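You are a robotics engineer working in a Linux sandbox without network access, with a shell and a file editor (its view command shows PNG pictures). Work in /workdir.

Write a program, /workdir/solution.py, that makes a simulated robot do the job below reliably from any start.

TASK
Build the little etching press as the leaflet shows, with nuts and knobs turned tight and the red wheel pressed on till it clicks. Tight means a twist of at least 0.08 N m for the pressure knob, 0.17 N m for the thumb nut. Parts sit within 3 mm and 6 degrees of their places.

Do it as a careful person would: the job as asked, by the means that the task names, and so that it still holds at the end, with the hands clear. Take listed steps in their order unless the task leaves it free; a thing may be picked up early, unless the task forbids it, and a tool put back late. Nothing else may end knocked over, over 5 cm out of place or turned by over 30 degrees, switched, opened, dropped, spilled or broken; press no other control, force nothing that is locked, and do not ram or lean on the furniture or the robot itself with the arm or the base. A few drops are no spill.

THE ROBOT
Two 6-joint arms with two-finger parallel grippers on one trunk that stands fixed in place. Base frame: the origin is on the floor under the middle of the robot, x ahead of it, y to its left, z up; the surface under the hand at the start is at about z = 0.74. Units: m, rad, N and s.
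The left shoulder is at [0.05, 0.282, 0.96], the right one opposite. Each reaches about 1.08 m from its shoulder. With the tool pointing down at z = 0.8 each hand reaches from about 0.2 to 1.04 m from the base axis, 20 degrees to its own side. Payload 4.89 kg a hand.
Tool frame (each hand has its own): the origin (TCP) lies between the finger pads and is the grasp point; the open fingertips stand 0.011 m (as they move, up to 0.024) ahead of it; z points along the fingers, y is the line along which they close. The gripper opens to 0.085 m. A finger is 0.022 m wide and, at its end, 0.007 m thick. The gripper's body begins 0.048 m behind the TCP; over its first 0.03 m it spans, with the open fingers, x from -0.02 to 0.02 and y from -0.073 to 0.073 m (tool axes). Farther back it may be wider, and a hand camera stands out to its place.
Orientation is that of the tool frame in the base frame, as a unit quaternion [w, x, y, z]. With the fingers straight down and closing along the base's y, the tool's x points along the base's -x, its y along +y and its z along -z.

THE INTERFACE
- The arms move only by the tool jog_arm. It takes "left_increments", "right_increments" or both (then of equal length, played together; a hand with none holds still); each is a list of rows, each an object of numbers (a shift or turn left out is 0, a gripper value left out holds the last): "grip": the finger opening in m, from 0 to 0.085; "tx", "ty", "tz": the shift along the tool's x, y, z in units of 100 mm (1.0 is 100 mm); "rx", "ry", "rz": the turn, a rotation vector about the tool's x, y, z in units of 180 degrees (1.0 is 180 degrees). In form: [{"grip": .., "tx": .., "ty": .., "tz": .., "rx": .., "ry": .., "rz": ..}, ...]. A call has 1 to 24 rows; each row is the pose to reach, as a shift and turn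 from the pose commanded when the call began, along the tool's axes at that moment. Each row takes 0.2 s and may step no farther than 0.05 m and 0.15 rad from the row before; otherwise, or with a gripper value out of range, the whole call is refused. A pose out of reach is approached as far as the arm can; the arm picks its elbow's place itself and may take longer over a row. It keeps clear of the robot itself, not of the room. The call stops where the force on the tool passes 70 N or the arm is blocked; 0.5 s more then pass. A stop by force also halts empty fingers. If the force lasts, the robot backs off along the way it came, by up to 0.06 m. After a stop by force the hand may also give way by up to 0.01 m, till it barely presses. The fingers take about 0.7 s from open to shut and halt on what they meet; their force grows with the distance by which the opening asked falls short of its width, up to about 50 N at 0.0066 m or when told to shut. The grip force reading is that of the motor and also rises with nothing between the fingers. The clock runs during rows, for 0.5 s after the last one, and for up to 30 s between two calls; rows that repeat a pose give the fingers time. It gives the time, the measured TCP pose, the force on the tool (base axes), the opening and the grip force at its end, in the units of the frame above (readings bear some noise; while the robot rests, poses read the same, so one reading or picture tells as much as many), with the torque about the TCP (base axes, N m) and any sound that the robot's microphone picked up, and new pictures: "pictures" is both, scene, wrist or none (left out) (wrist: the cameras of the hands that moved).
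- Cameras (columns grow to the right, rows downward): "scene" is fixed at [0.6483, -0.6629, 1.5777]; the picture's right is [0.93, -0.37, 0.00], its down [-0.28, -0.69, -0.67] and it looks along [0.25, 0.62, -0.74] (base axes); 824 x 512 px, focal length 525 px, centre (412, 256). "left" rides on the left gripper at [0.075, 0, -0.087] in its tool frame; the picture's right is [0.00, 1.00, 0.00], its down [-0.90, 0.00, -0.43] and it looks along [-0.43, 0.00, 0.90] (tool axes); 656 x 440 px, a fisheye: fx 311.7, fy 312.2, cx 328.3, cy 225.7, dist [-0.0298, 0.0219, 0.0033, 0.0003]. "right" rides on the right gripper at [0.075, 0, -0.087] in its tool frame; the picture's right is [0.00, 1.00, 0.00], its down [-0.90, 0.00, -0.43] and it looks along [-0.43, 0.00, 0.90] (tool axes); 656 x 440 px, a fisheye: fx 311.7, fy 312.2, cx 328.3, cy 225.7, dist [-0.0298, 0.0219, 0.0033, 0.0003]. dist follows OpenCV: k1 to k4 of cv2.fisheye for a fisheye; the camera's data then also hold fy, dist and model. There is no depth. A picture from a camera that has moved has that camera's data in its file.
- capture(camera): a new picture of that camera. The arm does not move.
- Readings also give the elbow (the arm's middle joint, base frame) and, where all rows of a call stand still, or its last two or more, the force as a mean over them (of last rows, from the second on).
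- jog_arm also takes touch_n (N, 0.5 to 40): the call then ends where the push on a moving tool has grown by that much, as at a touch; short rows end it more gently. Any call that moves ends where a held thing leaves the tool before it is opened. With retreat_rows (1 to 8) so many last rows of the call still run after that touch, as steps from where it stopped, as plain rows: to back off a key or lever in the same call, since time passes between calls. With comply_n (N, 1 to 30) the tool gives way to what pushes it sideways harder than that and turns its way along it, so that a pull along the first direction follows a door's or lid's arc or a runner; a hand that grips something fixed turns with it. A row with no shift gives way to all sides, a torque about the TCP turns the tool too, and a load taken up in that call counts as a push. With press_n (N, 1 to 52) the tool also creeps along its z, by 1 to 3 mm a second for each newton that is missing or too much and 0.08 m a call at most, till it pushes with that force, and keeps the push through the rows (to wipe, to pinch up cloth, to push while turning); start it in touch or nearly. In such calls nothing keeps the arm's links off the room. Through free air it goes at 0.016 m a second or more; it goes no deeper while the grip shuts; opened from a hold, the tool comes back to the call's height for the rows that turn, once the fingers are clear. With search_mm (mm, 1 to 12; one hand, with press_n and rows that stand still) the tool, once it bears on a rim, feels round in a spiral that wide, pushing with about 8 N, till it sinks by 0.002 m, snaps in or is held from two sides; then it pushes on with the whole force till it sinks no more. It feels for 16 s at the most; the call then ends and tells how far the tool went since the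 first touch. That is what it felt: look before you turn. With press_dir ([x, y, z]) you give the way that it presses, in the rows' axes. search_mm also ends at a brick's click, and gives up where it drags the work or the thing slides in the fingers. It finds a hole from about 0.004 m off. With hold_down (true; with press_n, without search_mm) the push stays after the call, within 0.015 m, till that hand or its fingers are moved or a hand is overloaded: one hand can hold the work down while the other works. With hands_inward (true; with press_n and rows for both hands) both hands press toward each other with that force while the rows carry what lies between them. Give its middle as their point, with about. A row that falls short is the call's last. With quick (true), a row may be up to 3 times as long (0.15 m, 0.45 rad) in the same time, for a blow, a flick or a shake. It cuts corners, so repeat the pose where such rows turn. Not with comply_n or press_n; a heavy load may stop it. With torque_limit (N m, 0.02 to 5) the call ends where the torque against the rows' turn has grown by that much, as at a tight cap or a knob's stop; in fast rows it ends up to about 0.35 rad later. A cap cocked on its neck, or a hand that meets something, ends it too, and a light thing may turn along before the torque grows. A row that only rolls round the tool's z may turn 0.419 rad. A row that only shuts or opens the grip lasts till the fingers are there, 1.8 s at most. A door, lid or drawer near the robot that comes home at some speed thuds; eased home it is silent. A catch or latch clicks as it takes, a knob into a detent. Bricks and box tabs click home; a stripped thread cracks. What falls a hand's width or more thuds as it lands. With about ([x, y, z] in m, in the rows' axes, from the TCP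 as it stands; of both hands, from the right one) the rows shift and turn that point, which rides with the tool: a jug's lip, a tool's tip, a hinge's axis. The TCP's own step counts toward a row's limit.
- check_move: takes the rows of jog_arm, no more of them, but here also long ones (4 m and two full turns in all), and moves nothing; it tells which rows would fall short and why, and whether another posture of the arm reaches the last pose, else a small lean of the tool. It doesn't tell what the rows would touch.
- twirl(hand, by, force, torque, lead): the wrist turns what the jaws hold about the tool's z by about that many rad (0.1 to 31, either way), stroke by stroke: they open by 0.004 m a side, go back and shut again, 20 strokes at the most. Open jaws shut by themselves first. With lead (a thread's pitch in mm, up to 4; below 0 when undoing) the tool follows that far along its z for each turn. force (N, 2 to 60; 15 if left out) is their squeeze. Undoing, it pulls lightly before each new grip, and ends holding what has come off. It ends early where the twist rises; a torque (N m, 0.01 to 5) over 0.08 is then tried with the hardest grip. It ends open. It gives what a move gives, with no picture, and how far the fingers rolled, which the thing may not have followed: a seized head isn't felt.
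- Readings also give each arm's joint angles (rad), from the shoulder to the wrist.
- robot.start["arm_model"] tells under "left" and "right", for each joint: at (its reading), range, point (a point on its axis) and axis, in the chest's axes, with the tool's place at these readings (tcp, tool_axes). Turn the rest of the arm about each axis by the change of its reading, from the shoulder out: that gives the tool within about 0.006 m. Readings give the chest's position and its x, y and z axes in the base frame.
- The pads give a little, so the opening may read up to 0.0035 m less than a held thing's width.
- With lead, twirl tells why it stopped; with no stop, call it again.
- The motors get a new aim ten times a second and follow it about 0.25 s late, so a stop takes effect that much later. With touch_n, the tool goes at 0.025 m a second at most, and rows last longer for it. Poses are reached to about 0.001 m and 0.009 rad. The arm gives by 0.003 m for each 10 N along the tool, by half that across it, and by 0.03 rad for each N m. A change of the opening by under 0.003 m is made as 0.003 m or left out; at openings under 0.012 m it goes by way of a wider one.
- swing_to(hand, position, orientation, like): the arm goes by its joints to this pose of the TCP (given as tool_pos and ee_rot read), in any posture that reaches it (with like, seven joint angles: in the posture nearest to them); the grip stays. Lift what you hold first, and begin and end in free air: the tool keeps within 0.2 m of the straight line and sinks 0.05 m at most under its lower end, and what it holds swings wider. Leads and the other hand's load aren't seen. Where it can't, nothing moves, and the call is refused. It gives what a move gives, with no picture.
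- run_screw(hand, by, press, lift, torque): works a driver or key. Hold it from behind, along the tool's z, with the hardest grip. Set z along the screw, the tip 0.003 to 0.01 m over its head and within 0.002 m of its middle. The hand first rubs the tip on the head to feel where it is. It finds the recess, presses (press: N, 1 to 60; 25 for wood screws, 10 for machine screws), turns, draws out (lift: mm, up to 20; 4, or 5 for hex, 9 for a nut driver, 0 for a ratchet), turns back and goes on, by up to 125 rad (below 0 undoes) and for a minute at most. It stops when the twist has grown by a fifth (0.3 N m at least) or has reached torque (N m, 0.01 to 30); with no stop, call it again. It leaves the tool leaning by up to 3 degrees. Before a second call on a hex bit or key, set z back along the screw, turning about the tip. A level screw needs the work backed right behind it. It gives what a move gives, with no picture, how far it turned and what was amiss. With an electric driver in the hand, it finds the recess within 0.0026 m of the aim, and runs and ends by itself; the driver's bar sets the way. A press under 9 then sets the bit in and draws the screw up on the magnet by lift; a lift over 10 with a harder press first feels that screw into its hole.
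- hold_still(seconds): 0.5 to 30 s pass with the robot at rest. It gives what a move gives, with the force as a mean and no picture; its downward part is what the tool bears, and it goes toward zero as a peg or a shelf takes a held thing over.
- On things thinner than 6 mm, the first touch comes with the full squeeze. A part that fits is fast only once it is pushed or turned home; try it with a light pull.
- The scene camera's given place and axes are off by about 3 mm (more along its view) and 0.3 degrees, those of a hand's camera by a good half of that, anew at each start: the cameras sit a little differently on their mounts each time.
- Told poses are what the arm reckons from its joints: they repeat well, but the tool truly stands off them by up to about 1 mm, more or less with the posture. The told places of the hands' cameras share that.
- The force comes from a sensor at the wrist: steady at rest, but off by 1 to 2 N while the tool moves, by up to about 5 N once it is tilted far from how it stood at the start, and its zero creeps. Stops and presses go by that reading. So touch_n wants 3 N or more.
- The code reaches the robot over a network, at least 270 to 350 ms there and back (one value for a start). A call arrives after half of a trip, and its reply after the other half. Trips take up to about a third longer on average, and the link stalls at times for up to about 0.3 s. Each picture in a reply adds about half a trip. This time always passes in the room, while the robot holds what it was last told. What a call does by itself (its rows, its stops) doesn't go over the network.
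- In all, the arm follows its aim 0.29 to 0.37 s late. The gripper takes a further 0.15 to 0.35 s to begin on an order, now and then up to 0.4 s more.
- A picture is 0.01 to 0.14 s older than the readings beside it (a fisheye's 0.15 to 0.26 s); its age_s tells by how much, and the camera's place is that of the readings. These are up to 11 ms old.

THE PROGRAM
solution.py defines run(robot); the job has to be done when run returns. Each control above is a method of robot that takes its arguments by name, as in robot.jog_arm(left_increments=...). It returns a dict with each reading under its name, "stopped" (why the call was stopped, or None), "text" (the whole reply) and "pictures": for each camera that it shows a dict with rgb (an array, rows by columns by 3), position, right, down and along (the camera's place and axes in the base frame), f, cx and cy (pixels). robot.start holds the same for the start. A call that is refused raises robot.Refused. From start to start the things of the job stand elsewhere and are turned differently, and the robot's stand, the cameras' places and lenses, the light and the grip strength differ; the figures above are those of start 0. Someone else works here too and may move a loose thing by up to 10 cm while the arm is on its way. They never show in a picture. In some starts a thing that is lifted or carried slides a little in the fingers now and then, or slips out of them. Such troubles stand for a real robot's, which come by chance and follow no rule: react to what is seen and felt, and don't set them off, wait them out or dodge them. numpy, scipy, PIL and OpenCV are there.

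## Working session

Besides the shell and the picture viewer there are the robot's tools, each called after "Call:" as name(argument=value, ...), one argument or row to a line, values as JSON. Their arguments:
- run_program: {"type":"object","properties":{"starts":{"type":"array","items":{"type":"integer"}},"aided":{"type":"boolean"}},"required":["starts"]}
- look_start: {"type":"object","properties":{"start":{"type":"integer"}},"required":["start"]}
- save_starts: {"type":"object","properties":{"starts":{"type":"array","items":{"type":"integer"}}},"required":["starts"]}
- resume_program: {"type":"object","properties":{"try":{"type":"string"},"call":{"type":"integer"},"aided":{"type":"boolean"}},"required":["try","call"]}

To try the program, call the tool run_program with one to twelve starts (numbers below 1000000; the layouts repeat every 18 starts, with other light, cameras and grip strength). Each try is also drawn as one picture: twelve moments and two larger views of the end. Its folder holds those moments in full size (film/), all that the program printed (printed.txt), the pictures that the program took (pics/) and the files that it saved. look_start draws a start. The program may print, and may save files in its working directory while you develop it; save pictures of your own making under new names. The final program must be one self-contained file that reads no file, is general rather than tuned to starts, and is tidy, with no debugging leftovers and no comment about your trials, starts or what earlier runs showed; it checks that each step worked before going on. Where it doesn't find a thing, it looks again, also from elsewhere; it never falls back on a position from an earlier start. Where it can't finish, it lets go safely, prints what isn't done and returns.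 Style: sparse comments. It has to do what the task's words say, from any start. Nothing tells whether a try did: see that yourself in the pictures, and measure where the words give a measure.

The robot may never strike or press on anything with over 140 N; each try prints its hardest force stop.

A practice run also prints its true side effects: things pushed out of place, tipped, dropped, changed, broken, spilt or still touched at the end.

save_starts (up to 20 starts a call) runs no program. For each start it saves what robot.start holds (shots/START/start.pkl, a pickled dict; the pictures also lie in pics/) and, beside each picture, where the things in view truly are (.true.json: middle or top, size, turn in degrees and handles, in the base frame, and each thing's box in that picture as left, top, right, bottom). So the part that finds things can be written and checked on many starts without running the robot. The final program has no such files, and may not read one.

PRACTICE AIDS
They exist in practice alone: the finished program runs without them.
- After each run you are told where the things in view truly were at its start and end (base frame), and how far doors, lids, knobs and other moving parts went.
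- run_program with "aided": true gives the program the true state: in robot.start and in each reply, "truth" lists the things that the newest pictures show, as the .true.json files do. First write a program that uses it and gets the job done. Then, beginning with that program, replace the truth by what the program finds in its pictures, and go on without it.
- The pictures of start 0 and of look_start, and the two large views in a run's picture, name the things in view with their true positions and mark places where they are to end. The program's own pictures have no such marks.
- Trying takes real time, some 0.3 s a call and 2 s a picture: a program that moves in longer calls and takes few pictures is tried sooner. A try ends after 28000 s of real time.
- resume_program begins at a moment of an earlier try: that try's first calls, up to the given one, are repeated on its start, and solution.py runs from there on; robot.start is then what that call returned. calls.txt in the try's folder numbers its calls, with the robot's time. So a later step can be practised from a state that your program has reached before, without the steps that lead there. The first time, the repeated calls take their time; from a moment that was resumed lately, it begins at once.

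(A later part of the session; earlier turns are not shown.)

```bash
cd /workdir; ls; ls src work runs | head -150; wc -l src/*.py
```

```text
pics
runs
shots
solution.py
src
start0
work
runs:
002_start0
003_start0
004_start0
005_start0
006_start0
007_start0
008_start0
009_start0
010_start0
011_start0
012_start0
013_start0
014_start0
015_start0
016_start0
017_start1
017_start10
017_start11
017_start13
017_start2
017_start3
017_start4
017_start5
017_start6
017_start7
017_start8
017_start9
018_start21
018_start22
018_start23
018_start25
018_start26
018_start27
018_start28
018_start30
018_start31
018_start32
018_start34
018_start35
019_start0
019_start21
019_start23
019_start25
020_start0
020_start21
021_start1
021_start10
021_start11
021_start13
021_start2
021_start30
021_start4
021_start5
021_start6
021_start7
021_start8
021_start9
022_start4
023_start4
023_start5
023_start7

src:
a_geom.py
b_view.py
c_parts.py
d_arm.py
e_plan.py
f_find.py
g_bench.py
h_hand.py
i_screw.py
j_build.py

work:
_all.py
build.py
cache
cam.py
dev.py
devtools.py
ed.py
kin.py
lg.sh
lib0.py
m.png
m0.png
m1.png
m2.png
mkseed.py
mo.py
mont.py
seed.pkl
src_ctx3
t_cal.py
t_col.py
t_d2.py
t_d3.py
t_d4.py
t_dbg.py
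t_dims.py
t_f.py
t_g.py
t_h.py
t_m.py
t_nut.py
t_p2.py
t_pl.py
t_plan.py
t_press.py
t_rol.py
t_s.py
t_stroke.py
t_sv.py
t_vol.py
t_w.py
t_wh.py
t_z.py
tail_a.py
tail_b.py
tail_c.py
tail_d.py
tail_e.py
tail_f.py
tail_full.py
tail_g.py
tail_h.py
tail_part.py
tail_survey.py
tail_w.py
  213 src/a_geom.py
  146 src/b_view.py
  149 src/c_parts.py
  135 src/d_arm.py
  190 src/e_plan.py
  260 src/f_find.py
  146 src/g_bench.py
  134 src/h_hand.py
  113 src/i_screw.py
  258 src/j_build.py
 1744 total
```

```bash
cd /workdir; cat src/j_build.py
```

```text
# ---------------------------------------------------------------- building

class Step:
    """A part's place in the press and the straight way to it, in mm.

    A nut or knob comes to rest short of its place; it has a pitch, and a torque to reach."""

    def __init__(self, kind, place, way, short=0.0, pitch=0.0, torque=0.0):
        self.kind, self.home, self.way = kind, pose(np.array(place) * MM), way * MM
        self.seat, self.pitch, self.torque = shifted(self.home, unit(way) * short * MM), pitch * MM, torque
        self.play = twist((X, Y), (Z,), 2, 1.5) if kind.racked else twist((unit(way),), (), 2)
        if kind is BED:
            self.play = np.vstack([self.play, twist((), (Y,), degrees=4)])

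    def stop(self, P):
        spare = (0.014, 0.007, 0.004) if self.kind.racked else (0.007, 0.004)
        return Stop(P @ self.seat @ self.kind.alike, P[:3, :3] @ self.way, spare)


STEPS = ([Step(FRAME, (x, 0, 0), Z * 153) for x in (45, -45)]
         + [Step(DRIVE_ROLLER, (0, 0, 34), Z * 99), Step(BED, (0, 0, 50), Z * 75),
            Step(GREY_FELT, (0, 0, 58), Z * 67), Step(CREAM_FELT, (0, 0, 63), Z * 62),
            Step(TOP_ROLLER, (0, 0, 84), Z * 49)]
         + [Step(BLOCK, (x, 0, 90.3), Z * 35) for x in (45, -45)]
         + [Step(BAR, (x, 0, 119), Z * 33) for x in (45, -45)]
         + [Step(NUT, (j * 45, k * 40, 131), Z * 16, 5.8, 1.0, 0.27) for j, k in PAIRS[::-1]]
         + [Step(KNOB, (x, 0, 114), Z * 17, 7.2, 1.25, 0.17) for x in (45, -45)]
         + [Step(WHEEL, (-65, 0, 34), -X * 23)])


def pickup(part):
    return Stop(part.T @ part.kind.alike, part.way, (0.016, 0.008, 0.004))


class Builder:
    def __init__(self, bench):
        self.bench, self.todo, self.failures, self.in_doubt = bench, list(STEPS), 0, True

    def choices(self, kind):
        """The grips of a kind; after a failure their order is shaken up."""
        grips, widths, costs = grips_of(kind)
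        return grips, widths, costs + np.random.default_rng(self.failures).random(len(costs)) * self.failures

    def room_at(self, step, part):
        """The room as it will be when a step is due."""
        earlier = (s.kind.shape.at(self.bench.P @ s.home) for s in self.todo[:self.todo.index(step)])
        return Room(sum(earlier, self.bench.things(part) + KEEP_OUT.at(self.bench.B)))

    def plan(self, room, part, *stops):
        return plan_grip(self.bench.arms, room, self.choices(part.kind), [pickup(part), *stops])

    def plan_aside(self, part):
        """A move to a free spot from where the part can go to its seat, or else one that at least turns it over."""
        bench, kind = self.bench, part.kind
        step = next(step for step in self.todo if step.kind is kind)
        room, later = bench.room(part), self.room_at(step, part)
        rests = [rest[0] for rest in rests_of(kind)][kind is KNOB:]
        other_rests = [rest for rest in rests if angle(rest[2, :3], part.T[2, :3]) > 45]
        for rest, final in [(rests[0], True)] + [(rest, False) for rest in other_rests]:
            for poses in bench.free_places(part, rest):
                for _ in range(3):
                    plan = poses and self.plan(room, part, Stop(poses, Z * HOVER, (0.012, 0.006)))
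                    if not plan:
                        break
                    there = Part(kind, plan.visits[1].T)
                    if not final or self.plan(later, there, step.stop(bench.P)):
                        return plan
                    poses = [T for T in poses if gap(T, there.T)[1] > 0.6]
        return None

    def move_aside(self, part):
        plan = self.plan_aside(part)
        if plan:
            note("aside", part.kind.name, plan.cost, plan.arm.name, [angle((v.T @ plan.grip)[:3, 2], -Z) for v in plan.visits], apply(inverse(self.bench.B), plan.visits[1].T[:3, 3]) / MM, angle(plan.visits[1].T[:3, 2], Z))
            pick(self.bench, part, plan)
            set_down(self.bench, plan.arm, plan.visits[1])
        return plan is not None

    def make_room(self):
        """Moves away the parts that the growing press would hem in."""
        for step in {step.kind: step for step in self.todo[2:]}.values():
            for part in self.bench.loose(step.kind):
                if BASE.at(self.bench.P).distance(part.middle[None])[0] < 0.06 and not part.kind.racked:
                    if not self.plan(self.room_at(step, part), part):
                        self.move_aside(part)

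    def choose(self, step):
        """The handiest part for a step and the plan for it. Rearranges the parts where there is none."""
        bench, moved = self.bench, []
        for _ in range(5):
            parts = bench.loose(step.kind)
            if not parts:
                raise Trouble("it is not to be seen")
            options = [(part, self.plan(bench.room(part), part, step.stop(bench.P))) for part in parts]
            part, plan = min(options, key=lambda option: option[1].cost if option[1] else np.inf)
            if plan:
                note("plan", part.kind.name, plan.cost, plan.arm.name, [round(angle((v.T @ plan.grip)[:3, 2], -Z)) for v in plan.visits], plan.grip[:3, 3] / MM, [round(v.opening / MM) for v in plan.visits])
                return part, plan
            neighbours = [p for p in bench.loose() if p not in parts + moved and p.kind.size < 0.11
                          and p.shape.distance(apply(part.T, part.kind.skin)).min() < 0.05]
            moved.append(next((p for p in parts + neighbours if self.move_aside(p)), None))
            if moved[-1] is None:
                break
        raise Trouble("no hand can get at it")

    def inspect(self, arm, part, place):
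        """The part's pose and that of its place as the hand's camera sees both; None if the part isn't there."""
        bench, views = self.bench, [arm.view()]
        for side in (1, -1, 0):
            part.T = bench.P @ place
            seat = bench.sight(views, part) @ place
            T, support = refit(views, part.kind, seat, self.todo[0].play, bench.things(part), (6, 4, 3))
            note("inspect", support, (T[:3, 3] - seat[:3, 3]) / MM, np.degrees(gap(T, seat)[1]), view=views[-1], shapes=[part.kind.shape.at(T)], others=bench.things(part))
            if support > 0.24:
                return T, seat
            if side:
                above = pose(seat[:3, 3] * [1, 1, 0] + [-0.03, side * 0.04, 0.97], DOWN)
                views = views[side > 0:] + [bench.go(arm, arm.drawn_in(above), WIDE_OPEN, True)]
        return None

    def insert(self, part, step, plan):
        """Puts the held part in its seat, and moves it again where it is seen to sit off."""
        bench, arm, visit = self.bench, plan.arm, plan.visits[1]
        place = inverse(bench.P) @ visit.T
        arm.clicked = False
        for _ in range(4):
            view = bring(bench, arm, visit._replace(T=bench.P @ place))
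            if lower(arm, bench.sight([view], part) @ place, visit.way):
                break
        else:
            raise Trouble("it does not go in")
        if step.kind is WHEEL:
            self.press_on(arm, unit(visit.way))
        for limit in (1.7, 2.0, 2.3, 2.6) if part.kind.racked else (2.8, 2.8):
            grip, width = part.grip, part.width
            if step.kind is BED:
                wag(arm)
            release(arm, visit)
            seen = self.inspect(arm, part, place)
            if seen is None:
                raise Trouble("it is not to be seen in its seat")
            far, wide = gap(*seen)
            if far < limit * MM and wide < 0.045 or step.kind is WHEEL:
                part.T = bench.P @ place
                part.built = True
                return
            part.T = seen[0]
            bench.go(arm, shifted(part.T @ grip, visit.way), visit.opening)
            close_on(arm, part, grip, width)
            lift(arm, unit(visit.way) * 0.008)
            if not lower(arm, seen[1], unit(visit.way) * 0.008):
                break
        raise Trouble("it does not sit right")

    def press_on(self, arm, out):
        """Pushes the wheel on, harder and harder, till it clicks. The other hand helps before the press would slide."""
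        start, helper = arm.T[:3, 3], self.bench.other(arm)
        for force in (14, 20, 26, 31, 36, 41, 46, 52):
            if arm.clicked:
                break
            if force == 41:
                self.hold_down(helper)
            arm.press(-out, force, 4)
            note("pushed", force, (arm.T[:3, 3] - start) / MM, arm.force, arm.reply.get("heard"))
            if (start - arm.T[:3, 3]) @ out > 0.015:
                break
        if helper.opening == 0:
            lift(helper, Z * 0.06)
            self.bench.park(helper)
        if not arm.clicked:
            raise Trouble("it does not click")

    def hold_down(self, arm):
        """Leans the shut fingers on the nearer end of the bed."""
        bench = self.bench
        spot = apply(bench.P, np.array([0, -91 * arm.side, 58]) * MM)
        leans = (turn(Y, -lean) @ turn(X, 8 * arm.side) @ DOWN for lean in (0, 8, 15, 22))
        hands = (pose(spot - R[:, 2] * tip_of(0), R) for R in leans)
        hand = next((T for T in hands if arm.reaches(T) and arm.reaches(shifted(T, Z * 0.06))), None)
        bench.travel(arm, None if hand is None else shifted(hand, Z * 0.06), 0.0)
        arm.move(shifted(hand, -Z * 0.004), 0.015, touch_n=6)
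        arm.press(-Z, 30, 6, hold_down=True)
        note("held down", (arm.T - hand)[:3, 3] / MM, arm.force)

    def install(self, step):
        bench = self.bench
        part = next((p for p in bench.parts if p.built and p.kind is step.kind
                     and gap(p.T, bench.P @ step.seat)[0] < 0.02), None)
        if part is None:
            part, plan = self.choose(step)
            pick(bench, part, plan)
            self.insert(part, step, plan)
        if step.pitch:
            arm, tight = screw_down(bench, part, step)
            seen = self.inspect(arm, part, step.home)
            if seen is None:
                bench.parts.remove(part)
                raise Trouble("it is not to be seen on its thread")
            if not tight or gap(*seen)[0] > 3 * MM:
                part.T = bench.P @ step.home @ inverse(seen[1]) @ seen[0]
                raise Trouble("it is not screwed down tight")

    def free_hands(self):
        """Puts back what a hand still holds, and takes the hands out of the way."""
        bench = self.bench
        for arm in bench.arms:
            if holds(arm):
                set_down(bench, arm, arm.part.origin)
            elif arm.part:
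                bench.parts.remove(arm.part)
                arm.part = None
            elif arm.opening < arm.width - 0.002:
                arm.grip(arm.width + 0.008)
        for arm in bench.arms if bench.surveys else ():
            try:
                bench.park(arm)
            except Trouble:
                arm.move(shifted(arm.aim, Z * 0.08), 0.02, touch_n=15)
                bench.park(arm)

    def build(self):
        bench = self.bench
        while self.todo and self.failures < 5:
            step = self.todo[0]
            try:
                if self.in_doubt:
                    self.free_hands()
                    bench.take_stock([s.kind for s in STEPS[len(bench.parts) - len(bench.loose()):]], step)
                    if bench.B is None:
                        raise Trouble("the base is not to be seen")
                    self.in_doubt = False
                    self.make_room()
                note("step", len(STEPS) - len(self.todo), builder=self)
                self.install(step)
                self.todo, self.failures = self.todo[1:], 0
            except Trouble as trouble:
                print(f"{step.kind.name}: {trouble}")
                note("trouble", builder=self)
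                self.failures, self.in_doubt = self.failures + 1, True

    def finish(self):
        """Leaves both hands empty and clear."""
        try:
            self.free_hands()
        except Trouble as trouble:
            print(f"Clearing the hands: {trouble}")
            for arm in filter(holds, self.bench.arms):
                arm.move(shifted(arm.aim, -Z * (arm.aim[2, 3] - self.bench.B[2, 3] - TABLE_TOP)), touch_n=6)
                release(arm, Visit(None, Z * 0.08, arm.width + 0.008))


def run(robot):
    builder = Builder(Bench(robot))
    builder.build()
    builder.finish()
    print("Not done: " + ", ".join(step.kind.name for step in builder.todo) if builder.todo else "The press is built.")
```

```bash
cd /workdir; cat src/d_arm.py src/h_hand.py
```

```text
# ---------------------------------------------------------------- the arms

class Trouble(Exception):
    """A step did not work out."""


UPPER_ARM, FOREARM, SIDEWAYS, WRIST, HAND_LENGTH = 0.425, 0.392, 0.134, 0.1, 0.242
JOINTS = [0, 1, 3, 4, 5, 6]
WIDE_OPEN = 0.085


class Arm:
    def __init__(self, robot, name):
        self.robot, self.name, self.side = robot, name, 1 if name == "right" else -1
        model = robot.start["arm_model"][name]
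        self.root = np.array(model["point"][0]) + robot.start["chest position"]
        self.limits = np.array(model["range"])[JOINTS] + [0.1, -0.1]
        self.limits[2, 0], self.limits[4] = 0.3, (0.5, np.pi - 0.5)
        self.clicked = False
        self.read(robot.start)
        self.mount = inverse(self.T) @ View(robot.start["pictures"][name]).T
        self.aim, self.opening, self.part = self.T, WIDE_OPEN, None

    def read(self, reply):
        self.reply = reply
        self.clicked |= any(sound in str(reply.get("heard")) for sound in ("snap", "click"))
        value = lambda key: np.array(reply[f"{self.name}_{key}"], float)
        self.T = pose(value("tool_pos"), Rotation.from_quat(np.roll(value("ee_rot"), -1)).as_matrix())
        self.force, self.torque = value("wrist_force"), value("wrist_torque")
        self.width, self.q = float(value("width")), value("joint angles")[JOINTS]
        return reply

    def joints_for(self, T):
        """Joint angles with the elbow up for one or many poses; NaN where out of reach."""
        x, z = T[..., :3, 0], T[..., :3, 2]
        w = T[..., :3, 3] - HAND_LENGTH * z - self.root
        with np.errstate(invalid="ignore"):
            heading = np.arctan2(w[..., 1], w[..., 0]) - self.side * np.arcsin(SIDEWAYS / np.hypot(w[..., 0], w[..., 1]))
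            u = np.stack([np.cos(heading), np.sin(heading), 0 * heading], -1)
            v = np.cross(Z, u)
            n = unit(np.cross(z, v))
            out, up = dot(w - WRIST * n, u), (w - WRIST * n)[..., 2]
            elbow = np.arccos((out ** 2 + up ** 2 - UPPER_ARM ** 2 - FOREARM ** 2) / (2 * UPPER_ARM * FOREARM))
            lift = np.arctan2(out, up) - np.arctan2(FOREARM * np.sin(elbow), UPPER_ARM + FOREARM * np.cos(elbow))
            q = np.stack([self.side * heading, lift, elbow, lift + elbow + np.arctan2(n[..., 2], dot(n, u)),
                          np.arccos(self.side * dot(z, v)),
                          self.side * np.arctan2(dot(np.cross(x, n), z), -dot(x, n))], -1)
            q[~((q > self.limits[:, 0]) & (q < self.limits[:, 1])).all(-1)] = np.nan
        return q

    def links_at(self, q):
        """The tool's pose at these joint angles, and points along the forearm and wrist."""
        u = turn(Z, np.degrees(self.side * q[0])) @ X
        v, fore, dip = np.cross(Z, u), q[1] + q[2], q[1] + q[2] - q[3]
        elbow = self.root + UPPER_ARM * (np.sin(q[1]) * u + np.cos(q[1]) * Z)
        end = elbow + FOREARM * (np.sin(fore) * u + np.cos(fore) * Z)
        n = np.cos(dip) * u - np.sin(dip) * Z
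        z = self.side * v * np.cos(q[4]) + np.cross(v, n) * np.sin(q[4])
        x = spin(z * self.side * q[5]) @ -n
        bend = end + self.side * SIDEWAYS * v
        T = pose(bend + WRIST * n + HAND_LENGTH * z, np.array([x, np.cross(z, x), z]).T)
        return T, np.array([(elbow + end) / 2, end, (end + bend) / 2, bend, bend + WRIST * n])

    def reaches(self, T):
        return not np.isnan(self.joints_for(T)[0])

    def drawn_in(self, T):
        """The nearest pose toward the shoulder that the arm reaches."""
        inward = unit((self.root - T[:3, 3]) * [1, 1, 0])
        return next((P for P in (shifted(T, inward * d) for d in np.arange(0, 0.2, 0.005)) if self.reaches(P)), None)

    def row(self, T):
        step = inverse(self.aim) @ T
        values = np.r_[step[:3, 3] * 10, rotvec(step[:3, :3]) / np.pi]
        return dict(zip(("tx", "ty", "tz", "rx", "ry", "rz"), map(float, values)))

    def follow(self, path, opening=None, look=False, closing=None, **options):
        """Plays poses as rows. Gives the reason if the robot stopped early."""
        while path:
            now, path = path[:24], path[24:]
            rows = [self.row(T) for T in now]
            if opening is not None:
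                self.opening = rows[0]["grip"] = float(np.clip(opening, 0, WIDE_OPEN))
            if closing is not None and not path:
                self.opening = rows[-1]["grip"] = float(closing)
            if look and not path:
                options["pictures"] = "wrist"
            try:
                self.read(self.robot.jog_arm(**{f"{self.name}_increments": rows}, **options))
            except self.robot.Refused as refusal:
                raise Trouble(f"a move was refused: {refusal}") from refusal
            far, wide = gap(now[-1], self.T)
            if self.reply["stopped"] or "press_n" in options or far > 6 * MM or wide > 0.04:
                self.aim = self.T
            else:
                self.aim = now[-1] if options.keys() - {"pictures"} else between(now[-1], self.T, 0.25)
            if self.reply["stopped"]:
                return self.reply["stopped"]
        return None

    def line(self, T, step=0.04, start=None):
        start = self.aim if start is None else start
        far, wide = gap(start, T)
        count = int(max(far / step, wide / 0.13)) + 1
        return [between(start, T, (k + 1) / count) for k in range(count)]

    def move(self, T, step=0.04, **options):
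        return self.follow(self.line(T, step), **options)

    def grip(self, opening, **options):
        return self.follow([self.aim], opening, **options)

    def press(self, way, force, rows=2, **options):
        """Creeps along a direction till the hand pushes with this force."""
        direction = [float(v) for v in unit(way) @ self.aim[:3, :3]]
        return self.follow([self.aim] * rows, press_n=force, press_dir=direction, **options)

    def view(self):
        """The newest picture of this hand's camera, taken now if the last reply has none."""
        picture = self.reply.get("pictures", {}).get(self.name)
        view = View(picture or self.robot.capture(camera=self.name)["pictures"][self.name])
        view.camera, view.tool, view.T = self.name, self.T, self.T @ self.mount
        view.hand = hand_at(self.width)[0].at(self.T)
        return view

    def calibrate(self, views):
        """Corrects the camera's mount by where the open fingers show in these views, and the views with it."""
        error, support = mount_error([view.moved(inverse(view.tool)) for view in views])
        if support > 0.5:
            self.mount = inverse(error) @ self.mount
        for view in views:
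            view.T = view.tool @ self.mount
        return views


# ---------------------------------------------------------------- taking and leaving parts

def close_on(arm, part, grip, width):
    """Goes straight to a part that lies ahead of the open hand, and shuts the fingers on it."""
    hand = part.T @ grip
    ahead = unit(arm.aim[:3, 3] - hand[:3, 3])
    path = arm.line(shifted(hand, ahead * min(0.02, gap(arm.aim, hand)[0]))) + [hand]
    for _ in range(2):
        if not arm.follow(path, touch_n=8) or gap(arm.T, hand)[0] < 2.5 * MM:
            break
        path = arm.line(hand)
    else:
        raise Trouble("the fingers met something on their way to it")
    arm.grip(0)
    note("closed", arm.width / MM, width / MM, (arm.T[:3, 3] - hand[:3, 3]) / MM, arm.force)
    if not -3.5 * MM < arm.width - width < 2.5 * MM:
        raise Trouble("the fingers did not take it as they should")
    missed = (inverse(hand) @ arm.T)[:3, 3] * [1, 0, 1]
    arm.part, part.grip, part.width = part, grip @ pose(missed), width


def pick(bench, part, plan):
    arm, visit = plan.arm, plan.visits[0]
    view = bench.go(arm, shifted(visit.T @ plan.grip, visit.way), visit.opening, look=True)
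    T, support = refit([view], part.kind, visit.T, twist((X, Y), (Z,), 2, 2), bench.things(part))
    note("hover", part.kind.name, support, (T[:3, 3] - visit.T[:3, 3]) / MM, np.degrees(gap(T, visit.T)[1]), view=view, shapes=[part.kind.shape.at(T)], others=bench.things(part))
    if support > 0.24 and gap(T, visit.T)[0] < 5 * MM:
        part.T = T
    elif part.doubted:
        part.T = visit.T
    else:
        part.doubted = True
        raise Trouble("it is not where it was")
    part.origin = visit._replace(T=part.T)
    arm.move(shifted(part.T @ plan.grip, visit.way))
    close_on(arm, part, plan.grip, plan.width)
    lift(arm, visit.way)


def lift(arm, way):
    """Draws the hand out in a straight line."""
    stopped = arm.move(shifted(arm.aim, way), 0.015)
    if stopped:
        raise Trouble(f"the {arm.name} arm was {stopped}")


def holds(arm):
    return arm.part is not None and arm.width > arm.part.width - 5 * MM


def measure_grip(bench, arm, view):
    """Measures how the part sits in the fingers."""
    part, (x, y, z) = arm.part, view.tool[:3, :3].T
    if not holds(arm):
        raise Trouble("it slipped out of the fingers")
    centre, others = pose(view.tool[:3, 3] + z * 0.01), bench.things(part)
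    guess = inverse(centre) @ view.tool @ inverse(part.grip)
    shape, freedom = part.kind.shape.at(guess), np.vstack([twist((x, z), (y,), 1.5, 2), twist((y,), (x, z), 0.4, 0.3)])
    slides = [np.zeros(6)] + [np.r_[(a * x + b * z) * 0.004, c * y * 0.12]
                              for a, b, c in itertools.product((-1, 0, 1), (0, 1, 2), (-1, 0, 1)) if (a + b + c) % 2]
    found = [fit([view], shape, nudge(centre, s), freedom, others, (8, 4, 3), 1.5 * MM) for s in slides]
    T, support = max(found, key=lambda f: f[1] + 0.06 * (f is found[0]))
    part.T = (T if support > 0.2 else centre) @ guess
    part.grip = inverse(part.T) @ view.tool
    note("held", support, found[0][1], (T[:3, 3] - centre[:3, 3]) @ view.tool[:3, :3] / MM, np.degrees(rotvec(T[:3, :3])) @ view.tool[:3, :3], view=view, shapes=[part.shape])


def bring(bench, arm, visit):
    """Takes the held part to just outside its way in. Gives the view from there."""
    part, planned = arm.part, arm.part.grip
    outside = shifted(visit.T @ planned, visit.way + unit(visit.way) * 0.012)
    view = bench.go(arm, arm.drawn_in(outside), look=True)
    measure_grip(bench, arm, view)
    far, wide = gap(planned, part.grip)
    if far > 2.5 * MM or wide > 0.05:
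        stop = Stop([visit.T], visit.way, (visit.opening - part.width,), -0.5 * MM)
        if not plan_grip([arm], bench.room(part), (part.grip[None], np.array([part.width]), 0), [stop]):
            raise Trouble("it has slid too far in the fingers")
    return view


def lower(arm, seat, way):
    """Brings the held part home along its way, feeling round where it catches. Tells whether it got there."""
    hand, out = seat @ arm.part.grip, unit(way)
    arm.move(shifted(hand, way))
    left, searches = np.linalg.norm(way), [3, 4]
    for _ in range(9):
        ahead = (arm.aim[:3, 3] - hand[:3, 3]) @ out
        stopped = arm.move(shifted(arm.aim, -out * (ahead + 0.004)), 0.01, touch_n=12 if arm.part.kind.size > 0.05 else 8)
        before, left = left, (arm.T[:3, 3] - hand[:3, 3]) @ out
        note("lowered", stopped and stopped[30:70], (arm.T[:3, 3] - hand[:3, 3]) / MM, arm.force, arm.torque)
        if not holds(arm):
            raise Trouble("it slipped out of the fingers")
        if left < 2.2 * MM:
            return True
        if before - left < 1.5 * MM:
            if not searches:
                break
            arm.press(-out, 10, search_mm=searches.pop(0))
            note("searched", (arm.T[:3, 3] - hand[:3, 3]) / MM, arm.force, arm.reply["stopped"])
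    lift(arm, way - out * left)
    return False


def wag(arm):
    """Swings the far end of a long part to and fro while tipping it down, so that it drops between its guides."""
    start, pivot = arm.aim, apply(arm.aim, Z * tip_of(arm.width))
    far = unit((apply(arm.aim @ inverse(arm.part.grip), arm.part.kind.middle) - pivot) * [1, 1, 0])
    yaws = 1.8 * np.sin(np.linspace(0, 3 * np.pi, 19))
    path = [turned(start, turn(Z, yaw) @ turn(np.cross(Z, far), 0.7 + 0.1 * k), pivot) for k, yaw in enumerate(yaws)]
    arm.follow(path + path[-1:])
    note("wagged", (arm.T - start)[:3, 3] / MM, np.degrees(rotvec(arm.T[:3, :3] @ start[:3, :3].T)), arm.force, arm.torque)


def release(arm, visit):
    part, arm.part = arm.part, None
    part.T, part.way, part.doubted = arm.T @ inverse(part.grip), visit.way, False
    arm.grip(visit.opening)
    arm.move(shifted(arm.aim, visit.way), 0.02)


def set_down(bench, arm, visit):
    """Leaves the held part on the bench."""
    part = arm.part
    for _ in range(3):
        view = bench.go(arm, arm.drawn_in(shifted(visit.T @ part.grip, visit.way + Z * 0.012)), look=True)
        measure_grip(bench, arm, view)
        if lower(arm, visit.T, visit.way):
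            release(arm, visit)
            part.T = shifted(part.T, Z * (visit.T[2, 3] - part.T[2, 3]))
            return
    raise Trouble("it cannot be set down")
```

```bash
cd /workdir; cat src/g_bench.py src/i_screw.py
```

```text
# ---------------------------------------------------------------- the bench

class Bench:
    """The arms, the board (B), the press (P) and the parts, as far as they are known."""

    def __init__(self, robot):
        self.B, self.P, self.parts, self.surveys = None, None, [], 0
        self.arms = [Arm(robot, name) for name in ("left", "right")]

    def loose(self, kind=None):
        return [part for part in self.parts if not part.built and kind in (None, part.kind)]

    def press(self, *without):
        return sum((part.shape for part in self.parts if part.built and part not in without), BASE.at(self.P))

    def things(self, *without):
        return sum((p.shape for p in self.loose() if p not in without), FURNITURE.at(self.B) + self.press(*without))

    def room(self, *without):
        if self.B is None:
            return Room(Shape([box((560, 1500), 900, (700, 915), "rack")]))
        return Room(self.things(*without) + KEEP_OUT.at(self.B))

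    def travel(self, arm, goal, opening=None, look=False):
        """Takes the hand to a pose through free air."""
        if goal is None:
            raise Trouble("a place is out of reach")
        opening = arm.opening if opening is None else opening
        width = opening if arm.part is None else arm.width
        room = self.room(arm.part)
        if not arm.part and opening > arm.opening and room.clearance(arm.aim, opening) < 3 * MM:
            lift(arm, Z * 0.03)
        path = route(arm, room, goal, width, 0.04 if arm.part is None else 0.03)
        stopped = arm.follow(path + [goal] * (2 if look else 0), None if arm.part else opening, look)
        if stopped:
            raise Trouble(f"the {arm.name} arm was {stopped}")
        return arm.view() if look else None

    def park(self, arm):
        rest = pose((0.42, -0.56 * arm.side, 1.02), DOWN)
        if gap(arm.T, rest)[0] > 0.02:
            self.travel(arm, rest)

    def other(self, arm):
        return self.arms[self.arms[0] is arm]

    def go(self, arm, goal, opening=None, look=False):
        self.park(self.other(arm))
        return self.travel(arm, goal, opening, look)

    def survey(self):
        """Pictures of the whole work area from above; each survey takes them from other places."""
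        views, R = [], turn(Z, (0, 30, -30)[self.surveys % 3]) @ DOWN
        for arm, ys in zip(self.arms, ((0.40, 0.24, 0.08), (-0.40, -0.24, -0.08))):
            spots = [(x, y + stagger - 0.04 * (self.surveys % 2))
                     for x, stagger, order in ((0.63, -0.03, 1), (0.73, 0.03, -1), (0.82, 0, 1)) for y in ys[::order]]
            shots = [self.go(arm, arm.drawn_in(pose((x, y, 0.965), R)), WIDE_OPEN, True) for x, y in spots]
            views += shots if self.surveys else arm.calibrate(shots)
        self.surveys += 1
        return views

    def take_stock(self, kinds, step):
        """Surveys the bench till a loose part of each of these kinds is known, three times at the most."""
        for _ in range(3):
            views = self.survey()
            if self.B is None:
                self.B = self.P = spot_press(views)
                if self.B is None:
                    continue
            self.parts = [part for part in self.parts if part.built or self.still_there(views, part)]
            missing = collections.Counter(kinds) - collections.Counter(part.kind for part in self.loose())
            if missing:
                known = sum((part.shape for part in self.loose()), self.press())
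                self.parts += find_parts(views, self.B, list(missing.elements()), known)
            if len(self.loose(step.kind)) < kinds.count(step.kind):
                self.look_in_seat(views, step)
            note("stock", len(self.loose()), len(kinds), [k.name for k in missing] if len(missing) < 6 else "", survey=views)
            if len(self.loose()) >= len(kinds):
                return

    def still_there(self, views, part):
        views, others = best_views(views, part.middle, 6), self.things(part).near(part.middle, 0.2)
        if len(views) < 2:
            return False
        settle(views, part, others, self.B)
        edges, coloured, _ = judge(views, part, others, self.B)
        return coloured and edges > 0.4

    def look_in_seat(self, views, step):
        """Looks whether a missing part has dropped into its seat."""
        part = Part(step.kind, self.P @ step.seat)
        views, others = best_views(views, part.middle, 5), self.things()
        if len(views) > 1 and not clashes(part, others):
            part.T = refit(views, part.kind, self.sight(views, part) @ step.seat, step.play, others)[0]
            edges, coloured, _ = judge(views, part, others, self.B)
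            note("in seat", edges, coloured, (inverse(self.P) @ part.T)[:3, 3] / MM)
            if coloured and edges > 0.3:
                part.way = self.P[:3, :3] @ step.way
                self.parts.append(part)

    def sight(self, views, part):
        """The pose of the press as these views show it around a part. Follows the press if it has slid."""
        centre = pose(part.middle)
        shape = self.press(part).at(inverse(centre))
        slight = np.vstack([twist((X, Y, Z), (Z,), 0.7, 0.15), twist((), (X, Y), 0, 0.1)])
        T, support = fit(views, shape, centre, slight, part.shape, (5, 3))
        if support < 0.35:
            starts = [shifted(centre, np.array([x, y, 0]) * MM) for x in (-6, 0, 6, 12) for y in (-6, 0, 6)]
            found = [fit(views, shape, S, twist((X, Y), (Z,), 3, 1.5), part.shape, (8, 5, 3), 4 * MM) for S in starts]
            S, better = max(found, key=lambda f: f[1])
            note("press lost", support, better, (S[:3, 3] - centre[:3, 3]) / MM)
            if better > support + 0.12:
                self.follow_press(S @ inverse(centre) @ self.P, 1)
                return self.P
        note("press", support, (T[:3, 3] - centre[:3, 3]) / MM, np.degrees(rotvec(T[:3, :3])), (self.P[:3, 3] - self.B[:3, 3]) / MM)
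        seen = T @ inverse(centre) @ self.P
        if support > 0.35:
            self.follow_press(seen, 0.4)
        return seen

    def follow_press(self, seen, share):
        """Lets the known press slide on the board, by a share of the way to where it is seen."""
        yaw = rotvec(seen[:3, :3] @ self.P[:3, :3].T) * Z
        P = nudge(self.P, share * np.r_[(seen - self.P)[:3, 3] * [1, 1, 0], yaw])
        for part in self.parts:
            if part.built:
                part.T = P @ inverse(self.P) @ part.T
        self.P = P

    def free_places(self, part, rest):
        """For the spots on the board with the most room, the best first: the poses in which a part can lie there."""
        spots = np.array([(x, y, -12) for x in range(-190, 0, 10) for y in range(-380, 380, 10)]) * MM
        others = Shape(s for s in self.things(part).solids if s[4] not in ("table", "wood")).at(inverse(self.B))
        beside_press = np.maximum(-spots[:, 0] - 0.06, np.abs(spots[:, 1]) - 0.11)
        room = np.minimum(others.distance(spots + Z * 0.004), beside_press * 0.7)
        rim = np.minimum(spots[:, 0] + 0.205, 0.4 - np.abs(spots[:, 1]))
        worth = np.minimum(room, 0.075) + np.minimum(rim, 0.045) - 0.02 * np.abs(spots[:, 1])
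        skin, spins = part.kind.shape.skin(9 * MM), part.kind.alike[::len(part.kind.alike) // 12 or 1]
        for _ in range(4):
            best = spots[worth.argmax()]
            worth[np.linalg.norm(spots - best, axis=1) < 0.06] = -np.inf
            poses = [pose(best, turn(Z, yaw)) @ rest for yaw in range(0, 360, 30)]
            yield [self.B @ T @ S for T in poses if others.distance(apply(T, skin)).min() > 0.01
                   and floor_under(apply(T, skin)).min() == BOARD_TOP for S in spins]


# ---------------------------------------------------------------- turning nuts and knobs

class Stroke:
    """A grip on a nut or knob, and the angles between which the hand can turn with it."""

    def __init__(self, arm, grip, width, first, last):
        self.arm, self.grip, self.width, self.first, self.last = arm, grip, width, first, last
        self.loose, self.upright = width + 0.009, grip[2, 2] < -0.995

    def hand(self, seat, degrees):
        return seat @ pose(R=turn(Z, degrees)) @ self.grip

    def path(self, seat, start, end, step, lead=0.0):
        return [self.hand(shifted(seat, Z * lead * (a - start) / 360), a)
                for a in np.linspace(start, end, int(abs(end - start) / step) + 2)[1:]]

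    def angle(self, seat):
        """Where in its sweep the hand stands."""
        middle = (self.first + self.last) / 2
        return middle + np.degrees(rotvec(self.arm.T[:3, :3] @ self.hand(seat, middle)[:3, :3].T))[2]

    def go_back(self, seat, closing=None):
        """Opens the fingers and turns back to the start of the sweep."""
        back = self.path(seat, self.angle(seat), self.first, 24 if self.upright else 16)
        self.arm.follow([self.arm.aim] + back + back[-1:] * 2, self.loose, closing=closing, quick=True)

    def twist(self, seat):
        """How hard the thread resists the hand, about its own axis."""
        return (self.arm.torque + np.cross(self.arm.T[:3, 3] - seat[:3, 3], self.arm.force))[2]


def plan_stroke(arms, room, kind, seat):
    """The arm and grip with the best sweep about a seat, or None."""
    grips, widths, costs = grips_of(kind)
    angles = np.arange(-360, 361, 10)
    spins = np.array([seat @ pose(R=turn(Z, a)) for a in angles])

    def longest(ok):
        runs = [list(run) for good, run in itertools.groupby(range(len(ok)), lambda k: ok[k]) if good]
        run = max(runs, key=len, default=[0])
        extra = max(0, len(run) - 31) // 2
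        return run[extra:extra + 31]

    def worth(option):
        return option[0] + 40 / len(longest(option[3]))

    options = []
    for arm, g in itertools.product(arms, np.nonzero(grips[:, 2, 2] < -0.75)[0]):
        ease = strain(arm, spins @ grips[g], Z * 0.02)
        roll = np.abs(arm.joints_for(spins @ grips[g])[:, 5])
        off_axis = np.linalg.norm(grips[g][:2, 3]) / 0.01
        options.append([costs[g] + off_axis + 0.3 * ease.min(), arm, g, np.isfinite(ease) & (roll < 2.7), False])
    for _ in range(60):
        best = min(options, key=worth)
        _, arm, g, ok, checked = best
        run = longest(ok)
        if len(run) < 5:
            break
        if checked:
            return Stroke(arm, grips[g], widths[g], angles[run[-1]], angles[run[0]])
        for k in np.nonzero(ok[:36])[0]:
            if min(room.clearance(spins[k] @ grips[g], widths[g] + more) for more in (0, 0.009)) < 1.3 * MM:
                ok[k::36] = False
        best[4] = True
    return None


def tighten(stroke, seat, torque):
    """Turns on in small steps with the hardest grip. Tells whether the twist came up to this torque."""
    stroke.go_back(seat)
    zero = stroke.twist(seat)
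    stroke.arm.grip(0)
    for degrees in np.arange(stroke.first - 3, stroke.last, -3.5)[:18]:
        stroke.arm.move(stroke.hand(seat, degrees))
        note("tighten", stroke.first - degrees, stroke.twist(seat) - zero, stroke.arm.force, stroke.arm.reply.get("heard"))
        if stroke.twist(seat) - zero > torque:
            return True
    return False


def screw_down(bench, part, step):
    """Turns down a nut or knob that stands on its thread. Gives the arm that did it, and whether it came tight."""
    stroke = plan_stroke(bench.arms, bench.room(part), part.kind, bench.P @ step.home)
    if stroke is None:
        raise Trouble("no hand can turn it")
    arm, height = stroke.arm, (inverse(bench.P) @ part.T)[2, 3] - step.home[2, 3]
    standing = shifted(step.home, Z * height)
    note("stroke plan", arm.name, angle(stroke.grip[:3, 2], -Z), stroke.grip[:3, 3] / MM, stroke.first, stroke.last)
    view = bench.go(arm, arm.drawn_in(shifted(stroke.hand(bench.P @ standing, stroke.first), Z * 0.03)), stroke.loose, True)
    guess = bench.sight([view], part) @ standing
    seat, support = refit([view], part.kind, guess, twist((X, Y), (), 0.7), bench.things(part), (5, 3))
    note("standing", support, (seat[:3, 3] - guess[:3, 3]) / MM, view=view, shapes=[part.kind.shape.at(seat)], others=bench.things(part))
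    seat = pose((seat if support > 0.3 else guess)[:3, 3], bench.P[:3, :3])
    arm.move(shifted(stroke.hand(seat, stroke.first), Z * 0.02))
    arm.move(stroke.hand(seat, stroke.first), 0.015, touch_n=8)
    turns, tight = height / step.pitch, False
    while turns > -3 and not tight:
        stroke.go_back(seat, stroke.width - 0.0055)
        lead, pace = step.pitch * (turns > 0), 24 if stroke.upright else 11
        free_to = max(stroke.last, stroke.first - 360 * max(0, turns - 0.1))
        path = stroke.path(seat, stroke.first, free_to, pace, lead)
        if free_to > stroke.last:
            path += stroke.path(shifted(seat, Z * lead * (free_to - stroke.first) / 360), free_to, stroke.last, 7, lead)
        stopped = arm.follow(path, torque_limit=0.1, quick=True)
        done = max(stroke.first - stroke.angle(seat), 20) / 360
        turns, seat = turns - done, shifted(seat, -Z * lead * done)
        note("stroke", turns, arm.width / MM, arm.force, stroke.twist(seat), stopped and stopped[30:70], arm.reply.get("heard"))
        tight = bool(stopped) and tighten(stroke, seat, step.torque)
    arm.grip(stroke.loose)
    arm.move(shifted(arm.aim, Z * 0.025), 0.02)
    return arm, tight
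```

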